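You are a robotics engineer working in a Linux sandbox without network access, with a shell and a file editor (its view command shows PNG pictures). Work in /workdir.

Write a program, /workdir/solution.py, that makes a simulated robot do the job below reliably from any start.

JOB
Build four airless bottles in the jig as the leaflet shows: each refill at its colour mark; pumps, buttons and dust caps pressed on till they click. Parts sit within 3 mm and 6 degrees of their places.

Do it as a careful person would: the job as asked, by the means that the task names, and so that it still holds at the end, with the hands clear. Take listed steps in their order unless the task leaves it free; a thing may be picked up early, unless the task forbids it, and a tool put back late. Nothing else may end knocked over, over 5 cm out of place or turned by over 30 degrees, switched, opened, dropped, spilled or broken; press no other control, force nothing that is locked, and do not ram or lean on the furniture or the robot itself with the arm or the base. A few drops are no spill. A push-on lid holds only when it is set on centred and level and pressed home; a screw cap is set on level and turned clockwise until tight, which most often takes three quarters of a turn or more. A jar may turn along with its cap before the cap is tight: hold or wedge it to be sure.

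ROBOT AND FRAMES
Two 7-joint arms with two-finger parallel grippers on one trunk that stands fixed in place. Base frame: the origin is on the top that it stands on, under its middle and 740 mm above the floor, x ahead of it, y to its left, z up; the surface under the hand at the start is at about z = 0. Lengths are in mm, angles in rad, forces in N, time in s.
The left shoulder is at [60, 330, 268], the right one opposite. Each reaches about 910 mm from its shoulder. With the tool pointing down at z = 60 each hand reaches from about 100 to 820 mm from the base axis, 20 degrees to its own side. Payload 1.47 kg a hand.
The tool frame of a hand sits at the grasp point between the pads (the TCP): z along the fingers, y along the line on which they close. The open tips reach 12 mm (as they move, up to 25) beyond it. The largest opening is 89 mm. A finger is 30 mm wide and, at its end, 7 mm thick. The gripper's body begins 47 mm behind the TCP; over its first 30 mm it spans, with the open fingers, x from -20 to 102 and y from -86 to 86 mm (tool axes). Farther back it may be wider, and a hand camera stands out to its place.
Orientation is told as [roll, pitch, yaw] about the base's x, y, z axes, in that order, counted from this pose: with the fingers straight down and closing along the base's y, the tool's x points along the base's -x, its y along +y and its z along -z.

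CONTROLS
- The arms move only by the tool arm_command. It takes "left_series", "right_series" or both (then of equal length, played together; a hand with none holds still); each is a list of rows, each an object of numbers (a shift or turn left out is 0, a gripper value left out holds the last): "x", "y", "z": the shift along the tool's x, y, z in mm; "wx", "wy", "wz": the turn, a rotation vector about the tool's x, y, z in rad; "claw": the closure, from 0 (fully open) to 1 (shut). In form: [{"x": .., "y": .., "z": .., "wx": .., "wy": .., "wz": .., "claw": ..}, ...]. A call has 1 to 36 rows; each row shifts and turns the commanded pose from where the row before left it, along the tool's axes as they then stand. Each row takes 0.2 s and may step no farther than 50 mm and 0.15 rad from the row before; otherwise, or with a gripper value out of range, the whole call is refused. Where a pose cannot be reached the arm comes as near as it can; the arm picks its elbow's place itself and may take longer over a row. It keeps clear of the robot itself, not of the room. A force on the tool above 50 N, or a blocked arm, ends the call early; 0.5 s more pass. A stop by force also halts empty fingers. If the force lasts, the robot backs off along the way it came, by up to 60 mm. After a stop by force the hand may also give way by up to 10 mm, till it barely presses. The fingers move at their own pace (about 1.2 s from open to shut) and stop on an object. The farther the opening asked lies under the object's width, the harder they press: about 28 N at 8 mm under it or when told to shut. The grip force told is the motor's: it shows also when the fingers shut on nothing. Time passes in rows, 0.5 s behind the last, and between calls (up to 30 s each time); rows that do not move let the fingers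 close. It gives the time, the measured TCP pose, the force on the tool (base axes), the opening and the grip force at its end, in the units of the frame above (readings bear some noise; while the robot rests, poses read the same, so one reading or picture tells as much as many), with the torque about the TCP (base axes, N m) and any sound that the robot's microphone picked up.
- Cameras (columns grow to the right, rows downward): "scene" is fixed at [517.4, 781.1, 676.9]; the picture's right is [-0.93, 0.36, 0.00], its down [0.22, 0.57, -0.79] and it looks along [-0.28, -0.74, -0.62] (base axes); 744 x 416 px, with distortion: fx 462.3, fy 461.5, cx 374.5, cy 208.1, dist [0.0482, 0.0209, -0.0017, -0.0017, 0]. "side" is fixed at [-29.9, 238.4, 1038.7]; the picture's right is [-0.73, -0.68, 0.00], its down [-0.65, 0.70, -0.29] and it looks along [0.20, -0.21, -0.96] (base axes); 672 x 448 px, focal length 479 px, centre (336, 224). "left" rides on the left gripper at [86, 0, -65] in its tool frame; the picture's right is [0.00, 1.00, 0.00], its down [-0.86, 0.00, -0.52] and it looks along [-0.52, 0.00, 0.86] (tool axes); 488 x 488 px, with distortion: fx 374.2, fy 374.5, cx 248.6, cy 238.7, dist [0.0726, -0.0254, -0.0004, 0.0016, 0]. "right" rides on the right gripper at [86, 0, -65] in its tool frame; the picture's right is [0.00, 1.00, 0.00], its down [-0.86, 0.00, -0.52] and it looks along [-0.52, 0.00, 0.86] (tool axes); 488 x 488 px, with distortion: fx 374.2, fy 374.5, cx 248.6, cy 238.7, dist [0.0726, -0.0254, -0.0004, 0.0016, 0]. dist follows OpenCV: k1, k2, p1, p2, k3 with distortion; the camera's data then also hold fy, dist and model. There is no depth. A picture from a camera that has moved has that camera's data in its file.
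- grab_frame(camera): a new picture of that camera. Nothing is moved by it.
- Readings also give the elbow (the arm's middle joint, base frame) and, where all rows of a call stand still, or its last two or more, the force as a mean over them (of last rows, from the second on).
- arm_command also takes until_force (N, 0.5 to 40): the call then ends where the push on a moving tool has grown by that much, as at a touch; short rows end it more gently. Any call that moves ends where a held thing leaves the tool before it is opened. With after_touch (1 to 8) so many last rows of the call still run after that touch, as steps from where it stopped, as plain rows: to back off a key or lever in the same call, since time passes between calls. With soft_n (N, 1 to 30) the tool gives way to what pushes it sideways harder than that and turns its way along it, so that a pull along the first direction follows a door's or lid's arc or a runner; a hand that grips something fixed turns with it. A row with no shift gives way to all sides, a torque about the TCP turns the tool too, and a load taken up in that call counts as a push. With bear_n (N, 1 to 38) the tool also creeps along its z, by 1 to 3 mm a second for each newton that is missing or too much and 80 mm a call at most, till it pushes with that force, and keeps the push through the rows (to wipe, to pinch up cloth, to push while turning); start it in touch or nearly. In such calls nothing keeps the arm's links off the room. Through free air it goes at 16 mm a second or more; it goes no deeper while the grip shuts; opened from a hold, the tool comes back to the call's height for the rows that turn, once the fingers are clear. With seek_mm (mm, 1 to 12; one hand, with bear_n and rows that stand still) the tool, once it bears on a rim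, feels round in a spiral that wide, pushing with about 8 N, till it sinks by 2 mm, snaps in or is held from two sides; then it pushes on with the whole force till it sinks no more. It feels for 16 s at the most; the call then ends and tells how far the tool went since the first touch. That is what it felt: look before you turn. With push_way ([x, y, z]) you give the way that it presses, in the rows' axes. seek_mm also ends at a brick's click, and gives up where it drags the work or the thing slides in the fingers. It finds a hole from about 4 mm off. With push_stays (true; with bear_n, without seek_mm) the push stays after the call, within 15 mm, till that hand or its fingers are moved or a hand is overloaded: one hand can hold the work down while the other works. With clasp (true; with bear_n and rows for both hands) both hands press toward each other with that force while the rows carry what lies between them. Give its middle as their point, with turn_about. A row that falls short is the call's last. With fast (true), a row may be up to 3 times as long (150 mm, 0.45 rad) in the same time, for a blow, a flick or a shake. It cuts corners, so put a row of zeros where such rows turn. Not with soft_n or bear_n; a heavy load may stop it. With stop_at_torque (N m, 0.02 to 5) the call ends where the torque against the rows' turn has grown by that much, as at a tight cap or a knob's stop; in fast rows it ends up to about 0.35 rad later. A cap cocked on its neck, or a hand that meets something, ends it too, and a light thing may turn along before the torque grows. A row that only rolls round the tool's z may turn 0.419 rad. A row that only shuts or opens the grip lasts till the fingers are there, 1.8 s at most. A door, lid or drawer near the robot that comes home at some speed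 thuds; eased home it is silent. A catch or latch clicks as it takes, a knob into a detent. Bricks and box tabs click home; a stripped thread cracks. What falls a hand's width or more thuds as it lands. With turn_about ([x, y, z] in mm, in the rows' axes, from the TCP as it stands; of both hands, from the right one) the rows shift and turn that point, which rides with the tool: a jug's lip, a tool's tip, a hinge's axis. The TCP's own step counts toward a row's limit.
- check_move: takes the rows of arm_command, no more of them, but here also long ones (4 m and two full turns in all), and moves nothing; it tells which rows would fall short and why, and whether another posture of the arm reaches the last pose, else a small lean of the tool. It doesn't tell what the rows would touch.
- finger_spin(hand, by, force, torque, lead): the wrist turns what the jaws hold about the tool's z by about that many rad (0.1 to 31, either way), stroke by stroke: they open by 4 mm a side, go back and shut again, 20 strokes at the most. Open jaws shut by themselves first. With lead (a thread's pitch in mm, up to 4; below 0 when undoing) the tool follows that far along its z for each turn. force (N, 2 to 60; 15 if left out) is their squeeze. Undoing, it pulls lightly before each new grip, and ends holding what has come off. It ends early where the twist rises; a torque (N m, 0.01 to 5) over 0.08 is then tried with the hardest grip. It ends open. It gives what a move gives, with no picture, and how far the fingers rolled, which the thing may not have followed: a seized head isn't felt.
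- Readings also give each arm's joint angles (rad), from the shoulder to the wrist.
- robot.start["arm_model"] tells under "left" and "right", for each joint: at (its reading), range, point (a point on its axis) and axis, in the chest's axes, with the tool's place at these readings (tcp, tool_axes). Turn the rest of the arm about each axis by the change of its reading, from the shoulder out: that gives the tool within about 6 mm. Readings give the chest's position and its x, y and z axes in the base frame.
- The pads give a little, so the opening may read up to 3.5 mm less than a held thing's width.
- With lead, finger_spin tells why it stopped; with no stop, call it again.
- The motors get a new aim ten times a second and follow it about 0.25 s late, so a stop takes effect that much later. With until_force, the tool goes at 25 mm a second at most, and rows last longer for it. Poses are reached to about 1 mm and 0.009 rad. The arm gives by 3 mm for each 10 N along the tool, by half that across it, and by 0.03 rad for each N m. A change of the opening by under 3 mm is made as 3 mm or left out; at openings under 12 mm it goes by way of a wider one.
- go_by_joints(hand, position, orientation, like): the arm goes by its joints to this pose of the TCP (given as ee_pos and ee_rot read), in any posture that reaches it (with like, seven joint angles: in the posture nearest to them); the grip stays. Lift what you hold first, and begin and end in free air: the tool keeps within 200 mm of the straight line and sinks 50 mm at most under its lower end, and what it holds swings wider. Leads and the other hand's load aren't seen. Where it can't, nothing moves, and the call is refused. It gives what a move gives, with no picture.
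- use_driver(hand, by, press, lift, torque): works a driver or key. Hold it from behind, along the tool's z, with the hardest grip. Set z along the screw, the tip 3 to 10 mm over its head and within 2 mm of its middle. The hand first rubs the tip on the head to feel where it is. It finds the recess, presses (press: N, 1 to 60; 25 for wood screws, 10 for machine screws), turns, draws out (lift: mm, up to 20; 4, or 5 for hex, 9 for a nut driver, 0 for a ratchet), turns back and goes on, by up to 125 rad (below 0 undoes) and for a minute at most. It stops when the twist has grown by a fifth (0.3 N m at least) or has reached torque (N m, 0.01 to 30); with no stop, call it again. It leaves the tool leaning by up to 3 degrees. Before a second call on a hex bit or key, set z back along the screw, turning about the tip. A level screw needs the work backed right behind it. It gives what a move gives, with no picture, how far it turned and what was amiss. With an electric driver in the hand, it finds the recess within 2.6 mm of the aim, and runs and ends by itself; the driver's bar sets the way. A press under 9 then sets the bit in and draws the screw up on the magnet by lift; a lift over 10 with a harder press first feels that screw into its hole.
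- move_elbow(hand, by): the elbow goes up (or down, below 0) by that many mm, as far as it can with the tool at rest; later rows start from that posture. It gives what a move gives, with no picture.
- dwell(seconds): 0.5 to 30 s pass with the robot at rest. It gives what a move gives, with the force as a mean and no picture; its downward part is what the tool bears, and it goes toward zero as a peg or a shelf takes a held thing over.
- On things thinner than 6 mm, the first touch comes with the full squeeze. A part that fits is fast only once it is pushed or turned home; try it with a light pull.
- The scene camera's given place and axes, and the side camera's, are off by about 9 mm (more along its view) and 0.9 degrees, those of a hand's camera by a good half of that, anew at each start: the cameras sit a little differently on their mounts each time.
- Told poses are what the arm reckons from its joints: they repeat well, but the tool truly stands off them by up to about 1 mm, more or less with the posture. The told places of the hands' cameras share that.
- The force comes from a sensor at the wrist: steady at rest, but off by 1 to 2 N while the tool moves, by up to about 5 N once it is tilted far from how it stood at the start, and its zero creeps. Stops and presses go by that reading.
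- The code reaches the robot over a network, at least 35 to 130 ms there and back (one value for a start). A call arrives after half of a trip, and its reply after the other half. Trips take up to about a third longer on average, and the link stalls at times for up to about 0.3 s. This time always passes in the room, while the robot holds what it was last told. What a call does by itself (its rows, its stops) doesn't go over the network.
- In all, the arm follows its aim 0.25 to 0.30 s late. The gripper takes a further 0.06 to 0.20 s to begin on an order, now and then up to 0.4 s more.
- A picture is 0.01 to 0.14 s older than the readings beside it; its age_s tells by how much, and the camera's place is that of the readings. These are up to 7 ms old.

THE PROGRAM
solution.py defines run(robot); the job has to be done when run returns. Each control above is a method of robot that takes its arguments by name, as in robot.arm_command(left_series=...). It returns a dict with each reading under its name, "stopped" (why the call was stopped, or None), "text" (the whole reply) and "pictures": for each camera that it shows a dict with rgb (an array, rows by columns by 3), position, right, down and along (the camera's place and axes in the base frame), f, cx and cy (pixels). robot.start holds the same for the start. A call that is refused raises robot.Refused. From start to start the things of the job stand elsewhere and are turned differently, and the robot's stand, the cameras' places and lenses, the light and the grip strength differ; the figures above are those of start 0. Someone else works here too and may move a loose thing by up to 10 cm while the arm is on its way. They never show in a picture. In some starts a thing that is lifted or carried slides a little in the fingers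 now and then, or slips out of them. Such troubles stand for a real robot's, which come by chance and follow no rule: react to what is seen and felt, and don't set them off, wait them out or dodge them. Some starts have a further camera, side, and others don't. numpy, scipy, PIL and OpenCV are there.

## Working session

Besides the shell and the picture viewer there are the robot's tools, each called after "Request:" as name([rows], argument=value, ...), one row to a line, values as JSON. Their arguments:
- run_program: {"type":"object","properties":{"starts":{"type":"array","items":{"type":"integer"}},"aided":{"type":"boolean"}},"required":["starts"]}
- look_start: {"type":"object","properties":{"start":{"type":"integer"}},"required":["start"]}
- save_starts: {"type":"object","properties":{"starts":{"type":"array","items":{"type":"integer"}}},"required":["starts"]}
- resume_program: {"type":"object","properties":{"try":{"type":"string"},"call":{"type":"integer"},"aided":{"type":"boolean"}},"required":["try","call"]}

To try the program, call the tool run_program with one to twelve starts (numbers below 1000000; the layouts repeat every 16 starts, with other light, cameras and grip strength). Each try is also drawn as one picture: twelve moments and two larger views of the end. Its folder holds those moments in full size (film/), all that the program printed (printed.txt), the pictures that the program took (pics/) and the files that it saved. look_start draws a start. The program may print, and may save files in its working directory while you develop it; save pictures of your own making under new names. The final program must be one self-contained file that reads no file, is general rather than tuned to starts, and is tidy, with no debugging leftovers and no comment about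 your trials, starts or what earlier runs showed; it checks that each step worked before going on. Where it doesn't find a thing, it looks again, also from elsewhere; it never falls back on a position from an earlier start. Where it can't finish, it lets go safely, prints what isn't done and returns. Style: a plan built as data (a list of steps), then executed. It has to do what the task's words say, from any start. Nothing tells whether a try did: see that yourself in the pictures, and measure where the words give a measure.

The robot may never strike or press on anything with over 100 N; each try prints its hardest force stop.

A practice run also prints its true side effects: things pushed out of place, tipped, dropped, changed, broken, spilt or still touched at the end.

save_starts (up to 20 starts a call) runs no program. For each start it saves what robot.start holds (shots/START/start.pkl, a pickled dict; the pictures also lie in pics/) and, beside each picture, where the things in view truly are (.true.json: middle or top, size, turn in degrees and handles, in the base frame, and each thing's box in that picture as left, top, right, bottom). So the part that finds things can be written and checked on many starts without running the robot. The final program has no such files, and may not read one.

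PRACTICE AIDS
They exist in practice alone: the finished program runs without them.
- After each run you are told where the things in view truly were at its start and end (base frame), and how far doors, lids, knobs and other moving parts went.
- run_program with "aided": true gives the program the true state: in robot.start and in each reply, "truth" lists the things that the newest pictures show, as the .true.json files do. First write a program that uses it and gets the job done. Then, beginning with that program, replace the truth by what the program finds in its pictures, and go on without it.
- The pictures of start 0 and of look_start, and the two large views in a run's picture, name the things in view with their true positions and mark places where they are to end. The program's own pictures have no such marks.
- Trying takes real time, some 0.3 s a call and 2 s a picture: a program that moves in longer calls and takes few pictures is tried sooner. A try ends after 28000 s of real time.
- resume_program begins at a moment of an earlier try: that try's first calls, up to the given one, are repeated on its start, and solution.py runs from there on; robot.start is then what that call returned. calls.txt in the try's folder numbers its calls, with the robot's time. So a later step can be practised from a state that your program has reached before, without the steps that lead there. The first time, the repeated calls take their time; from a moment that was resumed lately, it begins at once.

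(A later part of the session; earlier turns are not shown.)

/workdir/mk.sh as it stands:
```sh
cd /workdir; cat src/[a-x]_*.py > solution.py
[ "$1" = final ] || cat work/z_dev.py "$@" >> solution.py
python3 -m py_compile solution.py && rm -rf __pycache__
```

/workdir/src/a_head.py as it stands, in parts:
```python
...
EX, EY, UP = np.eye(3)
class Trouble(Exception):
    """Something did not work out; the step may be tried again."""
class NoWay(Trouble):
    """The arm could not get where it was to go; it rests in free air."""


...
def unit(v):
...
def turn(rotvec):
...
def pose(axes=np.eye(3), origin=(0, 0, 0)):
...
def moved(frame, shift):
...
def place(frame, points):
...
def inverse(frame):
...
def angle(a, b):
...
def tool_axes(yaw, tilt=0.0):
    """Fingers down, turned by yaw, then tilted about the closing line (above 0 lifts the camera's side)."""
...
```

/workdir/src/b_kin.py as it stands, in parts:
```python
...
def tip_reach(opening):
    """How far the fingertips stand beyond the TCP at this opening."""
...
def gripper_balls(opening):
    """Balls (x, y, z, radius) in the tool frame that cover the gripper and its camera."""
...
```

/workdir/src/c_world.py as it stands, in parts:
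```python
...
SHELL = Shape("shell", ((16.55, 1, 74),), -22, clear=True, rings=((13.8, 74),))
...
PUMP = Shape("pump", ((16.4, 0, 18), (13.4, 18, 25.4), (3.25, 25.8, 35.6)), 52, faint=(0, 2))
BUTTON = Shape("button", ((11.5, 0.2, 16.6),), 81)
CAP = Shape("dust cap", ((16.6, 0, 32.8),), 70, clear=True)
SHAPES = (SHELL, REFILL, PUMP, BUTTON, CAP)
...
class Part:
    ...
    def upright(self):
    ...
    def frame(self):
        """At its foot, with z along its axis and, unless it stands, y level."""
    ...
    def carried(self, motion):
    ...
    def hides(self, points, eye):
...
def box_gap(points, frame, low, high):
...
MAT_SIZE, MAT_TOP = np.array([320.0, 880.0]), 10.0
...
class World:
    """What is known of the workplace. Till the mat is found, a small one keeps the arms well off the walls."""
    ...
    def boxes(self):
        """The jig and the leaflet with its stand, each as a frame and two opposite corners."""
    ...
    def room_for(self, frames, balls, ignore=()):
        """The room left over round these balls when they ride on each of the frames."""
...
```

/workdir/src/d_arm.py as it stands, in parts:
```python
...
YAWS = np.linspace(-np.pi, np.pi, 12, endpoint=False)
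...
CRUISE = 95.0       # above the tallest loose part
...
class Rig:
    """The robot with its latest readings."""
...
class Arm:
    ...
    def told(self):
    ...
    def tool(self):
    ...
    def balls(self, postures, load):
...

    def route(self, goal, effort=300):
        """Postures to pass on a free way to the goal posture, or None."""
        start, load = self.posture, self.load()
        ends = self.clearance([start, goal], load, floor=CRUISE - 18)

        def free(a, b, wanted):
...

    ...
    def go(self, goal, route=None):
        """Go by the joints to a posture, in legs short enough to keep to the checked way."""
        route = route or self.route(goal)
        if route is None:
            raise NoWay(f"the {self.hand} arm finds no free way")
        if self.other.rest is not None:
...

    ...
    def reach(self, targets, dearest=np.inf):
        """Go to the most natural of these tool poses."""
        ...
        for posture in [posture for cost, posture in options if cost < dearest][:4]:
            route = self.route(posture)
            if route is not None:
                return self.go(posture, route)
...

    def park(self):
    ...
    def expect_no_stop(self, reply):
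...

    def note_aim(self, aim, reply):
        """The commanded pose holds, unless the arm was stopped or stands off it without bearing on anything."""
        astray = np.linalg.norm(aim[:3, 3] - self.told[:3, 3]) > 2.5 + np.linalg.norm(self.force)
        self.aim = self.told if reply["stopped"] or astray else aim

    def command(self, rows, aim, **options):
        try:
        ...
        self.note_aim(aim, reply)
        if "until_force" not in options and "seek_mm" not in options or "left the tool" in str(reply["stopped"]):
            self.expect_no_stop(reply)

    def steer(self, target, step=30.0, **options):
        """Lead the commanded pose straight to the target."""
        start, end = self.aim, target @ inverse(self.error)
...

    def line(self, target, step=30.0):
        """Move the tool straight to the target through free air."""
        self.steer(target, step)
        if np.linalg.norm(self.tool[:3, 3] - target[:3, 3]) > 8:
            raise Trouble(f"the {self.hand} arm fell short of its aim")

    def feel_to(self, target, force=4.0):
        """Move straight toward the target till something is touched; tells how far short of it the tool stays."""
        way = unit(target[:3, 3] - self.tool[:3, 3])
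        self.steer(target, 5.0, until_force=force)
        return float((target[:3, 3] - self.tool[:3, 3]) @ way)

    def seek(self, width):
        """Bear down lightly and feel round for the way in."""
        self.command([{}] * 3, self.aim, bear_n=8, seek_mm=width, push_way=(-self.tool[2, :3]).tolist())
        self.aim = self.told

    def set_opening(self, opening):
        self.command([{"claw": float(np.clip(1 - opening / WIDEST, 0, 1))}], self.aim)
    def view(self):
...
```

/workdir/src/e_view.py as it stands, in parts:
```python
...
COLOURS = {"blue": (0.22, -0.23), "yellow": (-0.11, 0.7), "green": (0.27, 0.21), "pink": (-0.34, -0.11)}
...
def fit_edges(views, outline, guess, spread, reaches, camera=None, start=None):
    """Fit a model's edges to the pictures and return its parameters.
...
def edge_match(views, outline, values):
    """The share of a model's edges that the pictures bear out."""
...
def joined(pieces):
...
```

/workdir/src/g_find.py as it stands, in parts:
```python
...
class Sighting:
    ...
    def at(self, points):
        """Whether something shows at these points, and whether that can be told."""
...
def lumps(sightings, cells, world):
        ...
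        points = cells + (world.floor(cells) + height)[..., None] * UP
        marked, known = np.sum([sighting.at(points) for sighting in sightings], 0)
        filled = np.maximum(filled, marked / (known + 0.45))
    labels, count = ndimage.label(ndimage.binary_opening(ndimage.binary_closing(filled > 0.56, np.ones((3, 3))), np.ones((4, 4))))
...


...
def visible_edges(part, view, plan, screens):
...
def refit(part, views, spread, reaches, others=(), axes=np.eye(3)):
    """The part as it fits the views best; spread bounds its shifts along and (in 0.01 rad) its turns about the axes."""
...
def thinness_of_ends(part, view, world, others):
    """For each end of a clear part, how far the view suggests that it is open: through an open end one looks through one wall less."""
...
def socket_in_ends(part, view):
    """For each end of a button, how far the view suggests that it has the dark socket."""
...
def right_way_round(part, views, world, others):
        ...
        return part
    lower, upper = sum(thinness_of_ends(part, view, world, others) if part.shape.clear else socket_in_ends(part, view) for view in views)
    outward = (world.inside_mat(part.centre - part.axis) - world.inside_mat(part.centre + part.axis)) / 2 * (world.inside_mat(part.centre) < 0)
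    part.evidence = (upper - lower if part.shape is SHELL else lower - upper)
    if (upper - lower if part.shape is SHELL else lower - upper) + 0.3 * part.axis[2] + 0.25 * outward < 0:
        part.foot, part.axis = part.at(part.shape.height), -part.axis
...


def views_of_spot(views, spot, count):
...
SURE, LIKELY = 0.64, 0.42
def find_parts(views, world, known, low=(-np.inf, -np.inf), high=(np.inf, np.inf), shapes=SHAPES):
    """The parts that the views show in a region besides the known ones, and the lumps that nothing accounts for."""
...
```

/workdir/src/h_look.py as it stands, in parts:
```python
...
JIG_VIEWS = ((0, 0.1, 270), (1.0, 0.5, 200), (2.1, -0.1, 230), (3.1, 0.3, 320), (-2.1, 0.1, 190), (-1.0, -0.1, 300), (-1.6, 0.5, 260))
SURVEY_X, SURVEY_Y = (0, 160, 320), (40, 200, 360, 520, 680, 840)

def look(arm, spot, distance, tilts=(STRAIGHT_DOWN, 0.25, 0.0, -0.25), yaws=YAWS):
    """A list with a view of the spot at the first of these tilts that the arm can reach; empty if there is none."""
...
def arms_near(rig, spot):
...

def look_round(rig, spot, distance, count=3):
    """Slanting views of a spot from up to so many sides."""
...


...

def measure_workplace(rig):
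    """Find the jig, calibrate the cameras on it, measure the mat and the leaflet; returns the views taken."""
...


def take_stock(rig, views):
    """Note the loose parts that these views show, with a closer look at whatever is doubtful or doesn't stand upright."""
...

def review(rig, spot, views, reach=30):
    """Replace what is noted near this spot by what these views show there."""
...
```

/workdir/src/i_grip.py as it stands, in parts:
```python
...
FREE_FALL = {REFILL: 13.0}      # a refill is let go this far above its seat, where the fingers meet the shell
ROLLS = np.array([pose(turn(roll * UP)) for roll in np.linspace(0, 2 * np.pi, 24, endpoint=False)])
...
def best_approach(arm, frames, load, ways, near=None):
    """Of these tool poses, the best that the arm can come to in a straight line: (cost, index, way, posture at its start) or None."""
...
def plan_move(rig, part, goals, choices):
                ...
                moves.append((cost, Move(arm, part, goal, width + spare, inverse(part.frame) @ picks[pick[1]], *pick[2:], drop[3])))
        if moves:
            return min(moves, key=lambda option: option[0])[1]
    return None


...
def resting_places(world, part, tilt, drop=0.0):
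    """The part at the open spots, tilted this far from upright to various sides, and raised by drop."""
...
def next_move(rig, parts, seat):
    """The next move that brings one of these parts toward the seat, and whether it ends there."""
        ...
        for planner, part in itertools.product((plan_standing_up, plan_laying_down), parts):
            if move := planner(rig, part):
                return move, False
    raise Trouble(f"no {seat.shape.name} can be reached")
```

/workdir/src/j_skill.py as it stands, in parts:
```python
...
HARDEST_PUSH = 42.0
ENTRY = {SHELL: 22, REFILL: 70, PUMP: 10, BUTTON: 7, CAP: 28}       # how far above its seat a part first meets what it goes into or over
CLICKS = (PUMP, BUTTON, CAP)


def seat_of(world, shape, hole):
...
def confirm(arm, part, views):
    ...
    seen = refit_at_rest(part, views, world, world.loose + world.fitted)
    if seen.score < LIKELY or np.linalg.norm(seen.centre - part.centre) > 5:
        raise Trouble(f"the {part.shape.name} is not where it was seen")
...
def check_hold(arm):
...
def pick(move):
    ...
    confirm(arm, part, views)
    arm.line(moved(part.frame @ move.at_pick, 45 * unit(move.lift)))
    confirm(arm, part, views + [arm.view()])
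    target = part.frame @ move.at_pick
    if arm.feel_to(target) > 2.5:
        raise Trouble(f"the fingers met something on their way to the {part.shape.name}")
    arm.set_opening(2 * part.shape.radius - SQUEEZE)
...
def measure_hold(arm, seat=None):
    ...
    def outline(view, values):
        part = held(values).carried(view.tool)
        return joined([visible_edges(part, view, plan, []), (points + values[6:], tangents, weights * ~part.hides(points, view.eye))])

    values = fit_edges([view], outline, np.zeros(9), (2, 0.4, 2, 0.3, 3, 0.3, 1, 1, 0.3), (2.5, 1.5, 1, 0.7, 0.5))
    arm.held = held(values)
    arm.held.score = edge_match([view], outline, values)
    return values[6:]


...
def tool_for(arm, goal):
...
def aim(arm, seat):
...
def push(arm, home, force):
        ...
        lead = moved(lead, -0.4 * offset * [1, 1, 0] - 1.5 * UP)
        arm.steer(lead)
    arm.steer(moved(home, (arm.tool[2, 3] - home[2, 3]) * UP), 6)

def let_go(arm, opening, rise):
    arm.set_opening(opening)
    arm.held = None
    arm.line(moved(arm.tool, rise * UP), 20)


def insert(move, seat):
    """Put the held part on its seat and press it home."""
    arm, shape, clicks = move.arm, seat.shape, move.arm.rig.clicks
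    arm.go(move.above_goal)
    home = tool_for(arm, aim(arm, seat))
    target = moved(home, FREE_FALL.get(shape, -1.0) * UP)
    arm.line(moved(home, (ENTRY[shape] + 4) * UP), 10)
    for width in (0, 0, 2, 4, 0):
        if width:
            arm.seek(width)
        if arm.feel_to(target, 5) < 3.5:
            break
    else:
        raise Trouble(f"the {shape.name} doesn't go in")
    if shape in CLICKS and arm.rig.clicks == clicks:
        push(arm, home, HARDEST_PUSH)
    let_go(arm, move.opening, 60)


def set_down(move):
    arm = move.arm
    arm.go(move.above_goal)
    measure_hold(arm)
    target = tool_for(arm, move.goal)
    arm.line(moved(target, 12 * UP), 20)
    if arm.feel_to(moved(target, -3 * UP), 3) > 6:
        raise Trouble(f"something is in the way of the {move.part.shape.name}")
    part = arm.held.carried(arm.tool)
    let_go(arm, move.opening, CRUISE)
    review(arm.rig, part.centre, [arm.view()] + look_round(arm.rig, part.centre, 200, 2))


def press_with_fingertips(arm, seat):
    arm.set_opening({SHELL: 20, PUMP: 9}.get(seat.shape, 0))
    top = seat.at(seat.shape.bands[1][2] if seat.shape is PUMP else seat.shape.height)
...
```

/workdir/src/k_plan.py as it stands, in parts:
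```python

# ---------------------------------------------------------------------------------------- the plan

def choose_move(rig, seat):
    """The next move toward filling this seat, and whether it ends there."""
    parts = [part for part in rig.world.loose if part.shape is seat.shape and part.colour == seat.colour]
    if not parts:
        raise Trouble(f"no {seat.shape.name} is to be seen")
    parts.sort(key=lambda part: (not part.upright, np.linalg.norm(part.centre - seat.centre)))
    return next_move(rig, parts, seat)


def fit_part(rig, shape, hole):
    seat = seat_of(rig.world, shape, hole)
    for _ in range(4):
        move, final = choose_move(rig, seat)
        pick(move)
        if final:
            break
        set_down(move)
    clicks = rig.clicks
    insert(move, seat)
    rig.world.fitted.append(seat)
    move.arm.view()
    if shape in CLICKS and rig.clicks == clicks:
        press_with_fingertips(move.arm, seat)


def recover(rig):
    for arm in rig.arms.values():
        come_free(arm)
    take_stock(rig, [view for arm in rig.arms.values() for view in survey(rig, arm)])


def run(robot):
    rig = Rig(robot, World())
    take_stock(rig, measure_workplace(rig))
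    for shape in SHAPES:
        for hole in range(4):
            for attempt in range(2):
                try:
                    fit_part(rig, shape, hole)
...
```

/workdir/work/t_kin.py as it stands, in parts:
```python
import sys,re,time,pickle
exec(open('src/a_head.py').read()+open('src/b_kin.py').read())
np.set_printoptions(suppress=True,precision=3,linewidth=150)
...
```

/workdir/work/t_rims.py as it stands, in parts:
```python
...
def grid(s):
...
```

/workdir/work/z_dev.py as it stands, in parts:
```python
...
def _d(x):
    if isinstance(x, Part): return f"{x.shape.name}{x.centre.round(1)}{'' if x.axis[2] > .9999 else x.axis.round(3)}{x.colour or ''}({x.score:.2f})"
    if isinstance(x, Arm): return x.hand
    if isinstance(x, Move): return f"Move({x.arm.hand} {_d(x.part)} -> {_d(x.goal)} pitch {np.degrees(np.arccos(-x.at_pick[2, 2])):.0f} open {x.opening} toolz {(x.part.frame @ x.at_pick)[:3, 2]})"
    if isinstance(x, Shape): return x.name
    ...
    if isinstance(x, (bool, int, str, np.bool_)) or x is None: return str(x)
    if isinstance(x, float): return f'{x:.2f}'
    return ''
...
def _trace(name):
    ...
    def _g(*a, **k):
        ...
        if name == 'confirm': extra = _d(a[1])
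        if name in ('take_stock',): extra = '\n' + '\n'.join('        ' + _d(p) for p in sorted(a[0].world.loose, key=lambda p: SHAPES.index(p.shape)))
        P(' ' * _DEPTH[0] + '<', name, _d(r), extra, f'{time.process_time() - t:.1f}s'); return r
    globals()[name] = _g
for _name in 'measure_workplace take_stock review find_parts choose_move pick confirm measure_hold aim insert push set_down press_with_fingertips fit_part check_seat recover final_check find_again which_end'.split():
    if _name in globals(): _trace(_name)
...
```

```bash
cd /workdir && python3 - <<'E'
def sub(p,pairs):
    s=open(p).read()
    for a,b in pairs:
        assert a in s,(p,a[:60]); s=s.replace(a,b)
    open(p,'w').write(s)
sub('src/a_head.py',[('"""The arm could not get where it was to go; it rests in free air."""','"""The arm could not get where it was to go; it has touched nothing."""')])
sub('src/d_arm.py',[
('''    def route(self, goal, effort=300):
        """Postures to pass on a free way to the goal posture, or None."""
        start, load = self.posture, self.load()
''','''    def route(self, start, goal, load, effort):
        """Postures to pass on a free way from one posture to another, or None."""
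'''),
('''        route = route or self.route(goal)
        if route is None:
''','''        route = route or self.route(self.posture, goal, self.load(), 600)
        if route is None:
            self.barred.append(goal)
'''),
("            route = self.route(posture)\n","            route = self.route(self.posture, posture, load, 250)\n"),
('''    def note_aim(self, aim, reply):
        """The commanded pose holds, unless the arm was stopped or stands off it without bearing on anything."""
        astray = np.linalg.norm(aim[:3, 3] - self.told[:3, 3]) > 2.5 + np.linalg.norm(self.force)
        self.aim = self.told if reply["stopped"] or astray else aim
''','''    def stands_off(self, aim, by):
        """Whether the tool is farther from the aim than the force on it accounts for."""
        return np.linalg.norm(aim[:3, 3] - self.told[:3, 3]) > by + np.linalg.norm(self.force)

    def note_aim(self, aim, reply):
        self.aim = self.told if reply["stopped"] or self.stands_off(aim, 2.5) else aim
'''),
('''        if "until_force" not in options and "seek_mm" not in options or "left the tool" in str(reply["stopped"]):
            self.expect_no_stop(reply)

    def steer(self, target, step=30.0, **options):
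        """Lead the commanded pose straight to the target."""''','''        if "until_force" not in options or "force" not in str(reply["stopped"]):
            self.expect_no_stop(reply)
        if not reply["stopped"] and self.stands_off(aim, 5):
            self.barred.append(self.posture)
            raise NoWay(f"the {self.hand} arm fell short of its aim")

    def line(self, target, step=30.0, **options):
        """Lead the commanded pose straight to the target."""'''),
('''    def line(self, target, step=30.0):
        """Move the tool straight to the target through free air."""
        self.steer(target, step)
        if np.linalg.norm(self.tool[:3, 3] - target[:3, 3]) > 8:
            raise Trouble(f"the {self.hand} arm fell short of its aim")

''',''),
("self.steer(target, 5.0, until_force=force)","self.line(target, 2.0, until_force=force)"),
('''    def seek(self, width):
        """Bear down lightly and feel round for the way in."""
        self.command([{}] * 3, self.aim, bear_n=8, seek_mm=width, push_way=(-self.tool[2, :3]).tolist())
        self.aim = self.told

''',''),
])
sub('src/i_grip.py',[
('''        if moves:
            return min(moves, key=lambda option: option[0])[1]
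    return None
''','''        for _, move in sorted(moves, key=lambda option: option[0]):
            arm, laden = move.arm, np.vstack([gripper_balls(width), part.carried(inverse(part.frame @ move.at_pick)).balls()])
            if arm.route(arm.posture, move.above_pick, arm.load(), 150) and arm.route(move.above_pick, move.above_goal, laden, 150):
                return move
    return None
'''),
('''            if move := planner(rig, part):
                return move, False
    raise''','''            if move := planner(rig, part):
                return move, False
    crowding = [other for other in rig.world.loose if other not in parts and min(np.linalg.norm(other.centre - part.centre) for part in parts) < 85]
    for planner, other in itertools.product((plan_standing_up, plan_laying_down), crowding):
        if move := planner(rig, other):
            return move, False
    raise'''),
])
sub('src/g_find.py',[("    part.evidence = (upper - lower if part.shape is SHELL else lower - upper)\n","    part.evidence = (lower, upper)\n"),
("marked, known = np.sum([sighting.at(points) for sighting in sightings], 0)\n        filled","marked, known = sum((sighting.at(points) for sighting in sightings), np.zeros((2, *cells.shape[:2])))\n        filled"),
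("lower, upper = sum(thinness_of_ends(part, view, world, others) if part.shape.clear else socket_in_ends(part, view) for view in views)","lower, upper = sum((thinness_of_ends(part, view, world, others) if part.shape.clear else socket_in_ends(part, view) for view in views), np.zeros(2))")])
s=open('src/h_look.py').read()
a=s.index("def look_round"); b=s.index("def measure_workplace")
s=s[:a]+'''def look_round(rig, spot, facing=EX, count=3):
    """Slanting views of a spot from up to so many sides, the first two along this direction and against it."""
    views, first = [], math.atan2(facing[1], facing[0])
    for yaw, arm in itertools.product(first + np.array([0, 3.14, 1.57, -1.57, 0.8, -0.8, 2.35, -2.35]), arms_near(rig, spot)):
        if len(views) < count and all(angle(view.frame[:3, 0], turn(yaw * UP) @ -EY) > 0.45 for view in views):
            views += look(arm, spot, 210, (-0.25, -0.05, 0.15), (yaw - 0.3, yaw, yaw + 0.3))
    return views


def survey(rig, arm, grid=SURVEYS[0]):
    """Views from above of this arm's side of the mat."""
    spots = [np.array([*(rig.world.mat_low + (x, y)), MAT_TOP]) for i, y in enumerate(grid[1]) for x in grid[0][::(-1) ** i]]
    return [view for spot in spots if arms_near(rig, spot)[0] is arm for view in look(arm, spot, 330) or look(arm, spot, 420)]


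'''+s[b:]
s=s.replace("SURVEY_X, SURVEY_Y = (0, 160, 320), (40, 200, 360, 520, 680, 840)","SURVEYS = (((0, 160, 320), (40, 200, 360, 520, 680, 840)),      # where to look, from the mat's corner: as a rule, and farther afield\n           ((-90, 70, 230, 390), (-70, 80, 225, 370, 510, 655, 800, 950)))")
a=s.index("def take_stock"); b=s.index("def review")
s=s[:a]+'''def is_complete(world):
    parts = world.loose + world.fitted
    return all(sum(part.shape is shape for part in parts) >= 4 for shape in SHAPES) and set(COLOURS) <= {part.colour for part in parts}


def take_stock(rig, views):
    """Note the loose parts that these views show, with a closer look at whatever is doubtful or doesn't stand upright."""
    world = rig.world
    world.loose, rest = find_parts(views, world, world.fitted)
    for part in [part for part in world.loose if part.score < SURE or not part.upright]:
        review(rig, part.centre, look_round(rig, part.centre, part.axis) + views_of_spot(views, part.centre, 2))
    for spot in [lump.mean(0) + 15 * UP for lump in sorted(rest, key=len, reverse=True)[:8]]:
        if not is_complete(world):
            review(rig, spot, look_round(rig, spot) + views_of_spot(views, spot, 2))


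'''+s[b:]
open('src/h_look.py','w').write(s)

s=open('src/j_skill.py').read()
s=s.replace("CLICKS = (PUMP, BUTTON, CAP)\n","""CLICKS = (PUMP, BUTTON, CAP)
SIDE_STEPS = [np.zeros(3)] + [radius * turn(a * UP) @ EX for radius, count in ((0.9, 6), (1.8, 10), (2.8, 12)) for a in np.arange(count) * 2.4]
""")
s=s.replace("np.linalg.norm(seen.centre - part.centre) > 5:","np.linalg.norm(seen.centre - part.centre) > 6:")
s=s.replace('''    target = part.frame @ move.at_pick
    if arm.feel_to(target) > 2.5:''','''    target = part.frame @ move.at_pick
    arm.line(moved(target, 40 * unit(move.lift)))
    if arm.feel_to(target) > 2.5:''')
s=s.replace('''    values = fit_edges([view], outline, np.zeros(9), (2, 0.4, 2, 0.3, 3, 0.3, 1, 1, 0.3), (2.5, 1.5, 1, 0.7, 0.5))
    arm.held = held(values)
    arm.held.score = edge_match([view], outline, values)
    return values[6:]
''','''    def own_edges(view, values):
        return visible_edges(held(values).carried(view.tool), view, plan, [])

    down = unit(-view.tool[2, :3] * [1, 0, 1])
    fits = [fit_edges([view], outline, np.r_[slide * down, np.zeros(6)], (1.2, 0.4, 1.5, 0.3, 3, 0.3, 1.3, 1.3, 0.3), (2.5, 1.5, 1, 0.7, 0.5)) for slide in (0, 3, 6, 9, 13)]
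    values = max(fits, key=lambda values: edge_match([view], own_edges, values) - 0.008 * np.linalg.norm(values[:3]))
    arm.held = held(values)
    arm.held.score = edge_match([view], own_edges, values)
    return values[6:]
''')
s=s.replace('''        part = held(values).carried(view.tool)
        return joined([visible_edges(part, view, plan, []), (points + values[6:], tangents, weights * ~part.hides(points, view.eye))])
''','''        return joined([own_edges(view, values), (points + values[6:], tangents, weights * ~held(values).carried(view.tool).hides(points, view.eye))])
''')
s=s.replace("arm.steer(","arm.line(")
a=s.index("def let_go")
s=s[:a]+'''def let_go(arm, opening, rise):
    arm.set_opening(opening)
    arm.held = None
    arm.line(moved(arm.tool, rise * UP), 20)


def feel_way_in(arm, target):
    """Lower the held part to the target, trying a little aside wherever it catches; returns the step aside that let it in."""
    for aside in SIDE_STEPS:
        arm.line(moved(target, aside + (arm.tool[2, 3] - target[2, 3] + 2.5 * aside.any()) * UP))
        if arm.feel_to(moved(target, aside), 5) < 3.5 or arm.feel_to(moved(target, aside), 7) < 3.5:
            return aside
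        check_hold(arm)
        arm.line(moved(arm.tool, 1.5 * UP))
    raise Trouble(f"the {arm.held.shape.name} doesn't go in")


def insert(move, seat):
    """Put the held part on its seat and press it home; tells whether it has clicked."""
    arm, shape, clicks = move.arm, seat.shape, move.arm.rig.clicks
    arm.go(move.above_goal)
    home = tool_for(arm, aim(arm, seat))
    target = moved(home, FREE_FALL.get(shape, -1.0) * UP)
    if arm.world.room_for(moved(target, 3 * UP), gripper_balls(arm.opening)) < -2:
        raise Trouble(f"the {shape.name} has shifted too far in the fingers")
    arm.line(moved(home, (ENTRY[shape] + 4) * UP), 10)
    home = moved(home, feel_way_in(arm, target))
    if shape in CLICKS and arm.rig.clicks == clicks:
        push(arm, home, HARDEST_PUSH)
    let_go(arm, move.opening, 60)
    return arm.rig.clicks > clicks


def set_down(arm, goal, above_goal, opening):
    """Put the held part down on the mat and note how it has come to rest."""
    arm.go(above_goal)
    measure_hold(arm)
    target = tool_for(arm, goal)
    arm.line(moved(target, 14 * UP), 20)
    if arm.feel_to(moved(target, -8 * UP), 3) > 16:
        raise Trouble(f"something is in the way of the {goal.shape.name}")
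    part = arm.held.carried(arm.tool)
    let_go(arm, opening, CRUISE)
    arm.world.loose.append(part)
    review(arm.rig, part.centre, look_round(arm.rig, part.centre, part.axis))


def put_aside(arm):
    """Put down whatever the hand holds."""
    held, opening = arm.held, 2 * arm.held.shape.radius + 12
    for tilt, drop in ((0, 2), (0.3, 4), (np.pi / 2, 4), (0.8, 6)):
        goals = resting_places(arm.world, held.carried(arm.tool), tilt, drop)
        frames = np.array([goal.frame @ ROLLS @ inverse(held.frame) for goal in goals]).reshape(-1, 4, 4)
        if goals and (way := best_approach(arm, frames, gripper_balls(opening), lambda frame: [CRUISE * UP])):
            return set_down(arm, goals[way[1] // len(ROLLS)], way[3], opening)
    raise NoWay(f"there is no room to put the {held.shape.name} down")


def press_with_fingertips(rig, seat):
    """Press on the part that rests on this seat; tells whether it has clicked, or sits as low as it should."""
    arm, clicks = arms_near(rig, seat.foot)[0], rig.clicks
    top = seat.at(seat.shape.bands[1][2] if seat.shape is PUMP else seat.shape.height)
    arm.reach([pose(tool_axes(yaw), top + 90 * UP) for yaw in YAWS])
    arm.set_opening({SHELL: 20, PUMP: 10}.get(seat.shape, 0))
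    home = pose(arm.tool[:3, :3], top + tip_reach(arm.opening) * UP)
    arm.line(moved(home, 25 * UP))
    arm.feel_to(home)
    push(arm, home, HARDEST_PUSH if seat.shape in CLICKS else 12)
    height = arm.tool[2, 3] - home[2, 3]
    arm.line(moved(home, 60 * UP))
    return rig.clicks > clicks or -2 < height < (0.8 if seat.shape in CLICKS else 2)


def seen_on_seat(seat, views, world):
    """The part that the views show on this seat or a little above it, or None."""
    fits = [refit(seat.carried(pose(origin=rise * UP)), views, (1.5, 1.5, 1.5, 2, 2, 0), (2.5, 1.5, 1, 1), world.fitted) for rise in (0, 3, 6, 9, 13)]
    best = max(fits, key=lambda part: part.score - 0.004 * abs(part.foot[2] - seat.foot[2]))
    return best if best.score > LIKELY else None


def come_free(arm):
    """After a mishap: let go unless the part is still held, and rise."""
    if arm.held is not None and abs(arm.opening - 2 * arm.held.shape.radius) > 3.5:
        arm.set_opening(max(arm.opening, 2 * arm.held.shape.radius + 6))
        arm.held = None
    lowest = (place(arm.tool, arm.load()[:, :3])[:, 2] - arm.load()[:, 3]).min()
    needed = 165 if box_gap(arm.tool[:3, 3] * [1, 1, 0] + 30 * UP, *arm.world.boxes()[0]) < 30 else CRUISE + 5
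    if lowest < needed:
        arm.feel_to(moved(arm.tool, (needed - lowest) * UP), 20)
'''
open('src/j_skill.py','w').write(s)
open('src/k_plan.py','w').write('''

# ---------------------------------------------------------------------------------------- the plan

TRIES = 6       # of a step


def prepare(rig):
    take_stock(rig, measure_workplace(rig))


def choose_move(rig, seat):
    """The next move toward filling this seat, and whether it ends there."""
    parts = [part for part in rig.world.loose if part.shape is seat.shape and part.colour == seat.colour]
    if not parts:
        raise Trouble(f"no {seat.shape.name} is to be seen")
    return next_move(rig, sorted(parts, key=lambda part: (part.score < SURE, not part.upright, np.linalg.norm(part.centre - seat.centre))), seat)


def check_seat(rig, seat, views, clicked):
    """Make sure that the part sits on its seat, pressing it home if it stands proud or hasn't clicked."""
    part = seen_on_seat(seat, views, rig.world)
    if not clicked and (part is None or part.foot[2] > seat.foot[2] + 2):
        part = seen_on_seat(seat, views + look_round(rig, seat.centre), rig.world)
        if part is None:
            raise Trouble(f"the {seat.shape.name} is not on its seat")
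    if not clicked and (seat.shape in CLICKS or part.foot[2] > seat.foot[2] + 2) and not press_with_fingertips(rig, seat):
        raise Trouble(f"the {seat.shape.name} doesn't go home")


def fit_part(rig, shape, hole):
    seat = seat_of(rig.world, shape, hole)
    for _ in range(6):
        move, final = choose_move(rig, seat)
        pick(move)
        if final:
            clicked = insert(move, seat)
            check_seat(rig, seat, [move.arm.view()], clicked)
            return rig.world.fitted.append(seat)
        set_down(move.arm, move.goal, move.above_goal, move.opening)
    raise Trouble(f"the {shape.name} can't be brought into a handy position")


def clear_hands(rig):
    for arm in rig.arms.values():
        come_free(arm)
        if arm.held is not None:
            put_aside(arm)
    for arm in rig.arms.values():
        arm.park()


def recover(rig, trouble, attempt):
    """Free the hands and, unless nothing can have moved, find the loose parts anew."""
    clear_hands(rig)
    if not isinstance(trouble, NoWay):
        take_stock(rig, [view for arm in rig.arms.values() for view in survey(rig, arm, SURVEYS[attempt % 2])])


@dataclass
class Step:
    title: str
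    action: object
    arguments: tuple = ()


def build_plan():
    fitting = [Step(f"fit the {shape.name} of bottle {hole + 1}", fit_part, (shape, hole)) for shape in SHAPES for hole in range(4)]
    return [Step("find the jig and the parts", prepare), *fitting, Step("bring the hands clear", clear_hands)]


def carry_out(rig, step):
    """Try the step till it works; returns what kept it from working, or None."""
    trouble = None
    for attempt in range(TRIES):
        try:
            if trouble:
                recover(rig, trouble, attempt - 1)
            return step.action(rig, *step.arguments)
        except Trouble as new:
            trouble = new
            print(f"{step.title}: {trouble}")
    return trouble


def run(robot):
    rig, plan = Rig(robot, World()), build_plan()
    for done, step in enumerate(plan):
        if carry_out(rig, step):
            carry_out(rig, plan[-1])
            print("Not done: " + "; ".join(step.title for step in plan[done:-1]))
            return
''')
sub('work/z_dev.py',[("np.degrees(np.arccos(-x.at_pick[2, 2]))","np.degrees(angle(x.at_pick[:3, 2], -UP))"),("final_check find_again which_end","check_bottles seen_on_seat feel_way_in put_aside look_round"),
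("({x.score:.2f})\"","({x.score:.2f}{np.round(x.evidence, 1) if hasattr(x, 'evidence') else ''})\""),
("if name in ('take_stock',):","if name == 'review': extra = _d([p for p in a[0].world.loose if np.linalg.norm(p.centre - a[1]) < 45])\n        if name in ('take_stock',):"),
("    if isinstance(x, float)","    if isinstance(x, Trouble): return str(x)\n    if isinstance(x, float)")])
E
cat > work/sum.sh <<'E'
# short summary of runs: troubles, odd parts, pecks
for d in "$@"; do for r in runs/$d*; do echo "== $r $(tail -1 $r/calls.txt) fitted $(grep -c '< fit_part' $r/out.txt) snaps $(grep -c ' snap' $r/out.txt)"; grep -E '^\[[^]]*\] +! (pick|insert|choose_move|set_down|take_stock|check_seat|check_bottles|measure_workplace|press|recover)|< feel_way_in \[ ?-?([1-9]|0\.[0-9])|< feel_way_in \[[ -]*0\. +-?[0-9]\.[0-9]|> press|> set_down|> put_aside|Error|REFUSED' $r/out.txt | sed 's/stopped in row.*//; s/  */ /g; s/{.left.*//' | cut -c1-170; done; done
E
bash mk.sh && python3 work/t_plan.py 7
```

```text
7 r button[ 531 -309   11][1. 0. 0.] up27 p73 o18 1s
```

```bash
cd /workdir && wc -l src/* solution.py && cat mk.sh && cat work/sum.sh
```

```text
    89 src/a_head.py
   144 src/b_kin.py
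   167 src/c_world.py
   251 src/d_arm.py
   194 src/e_view.py
   106 src/f_room.py
   295 src/g_find.py
    87 src/h_look.py
   149 src/i_grip.py
   208 src/j_skill.py
    92 src/k_plan.py
  1842 solution.py
  3624 total
cd /workdir; cat src/[a-x]_*.py > solution.py
[ "$1" = final ] || cat work/z_dev.py "$@" >> solution.py
python3 -m py_compile solution.py && rm -rf __pycache__
# short summary of runs: troubles, odd parts, pecks
for d in "$@"; do for r in runs/$d*; do echo "== $r $(tail -1 $r/calls.txt) fitted $(grep -c '< fit_part' $r/out.txt) snaps $(grep -c ' snap' $r/out.txt)"; grep -E '^\[[^]]*\] +! (pick|insert|choose_move|set_down|take_stock|check_seat|check_bottles|measure_workplace|press|recover)|< feel_way_in \[ ?-?([1-9]|0\.[0-9])|< feel_way_in \[[ -]*0\. +-?[0-9]\.[0-9]|> press|> set_down|> put_aside|Error|REFUSED' $r/out.txt | sed 's/stopped in row.*//; s/  */ /g; s/{.left.*//' | cut -c1-170; done; done
```

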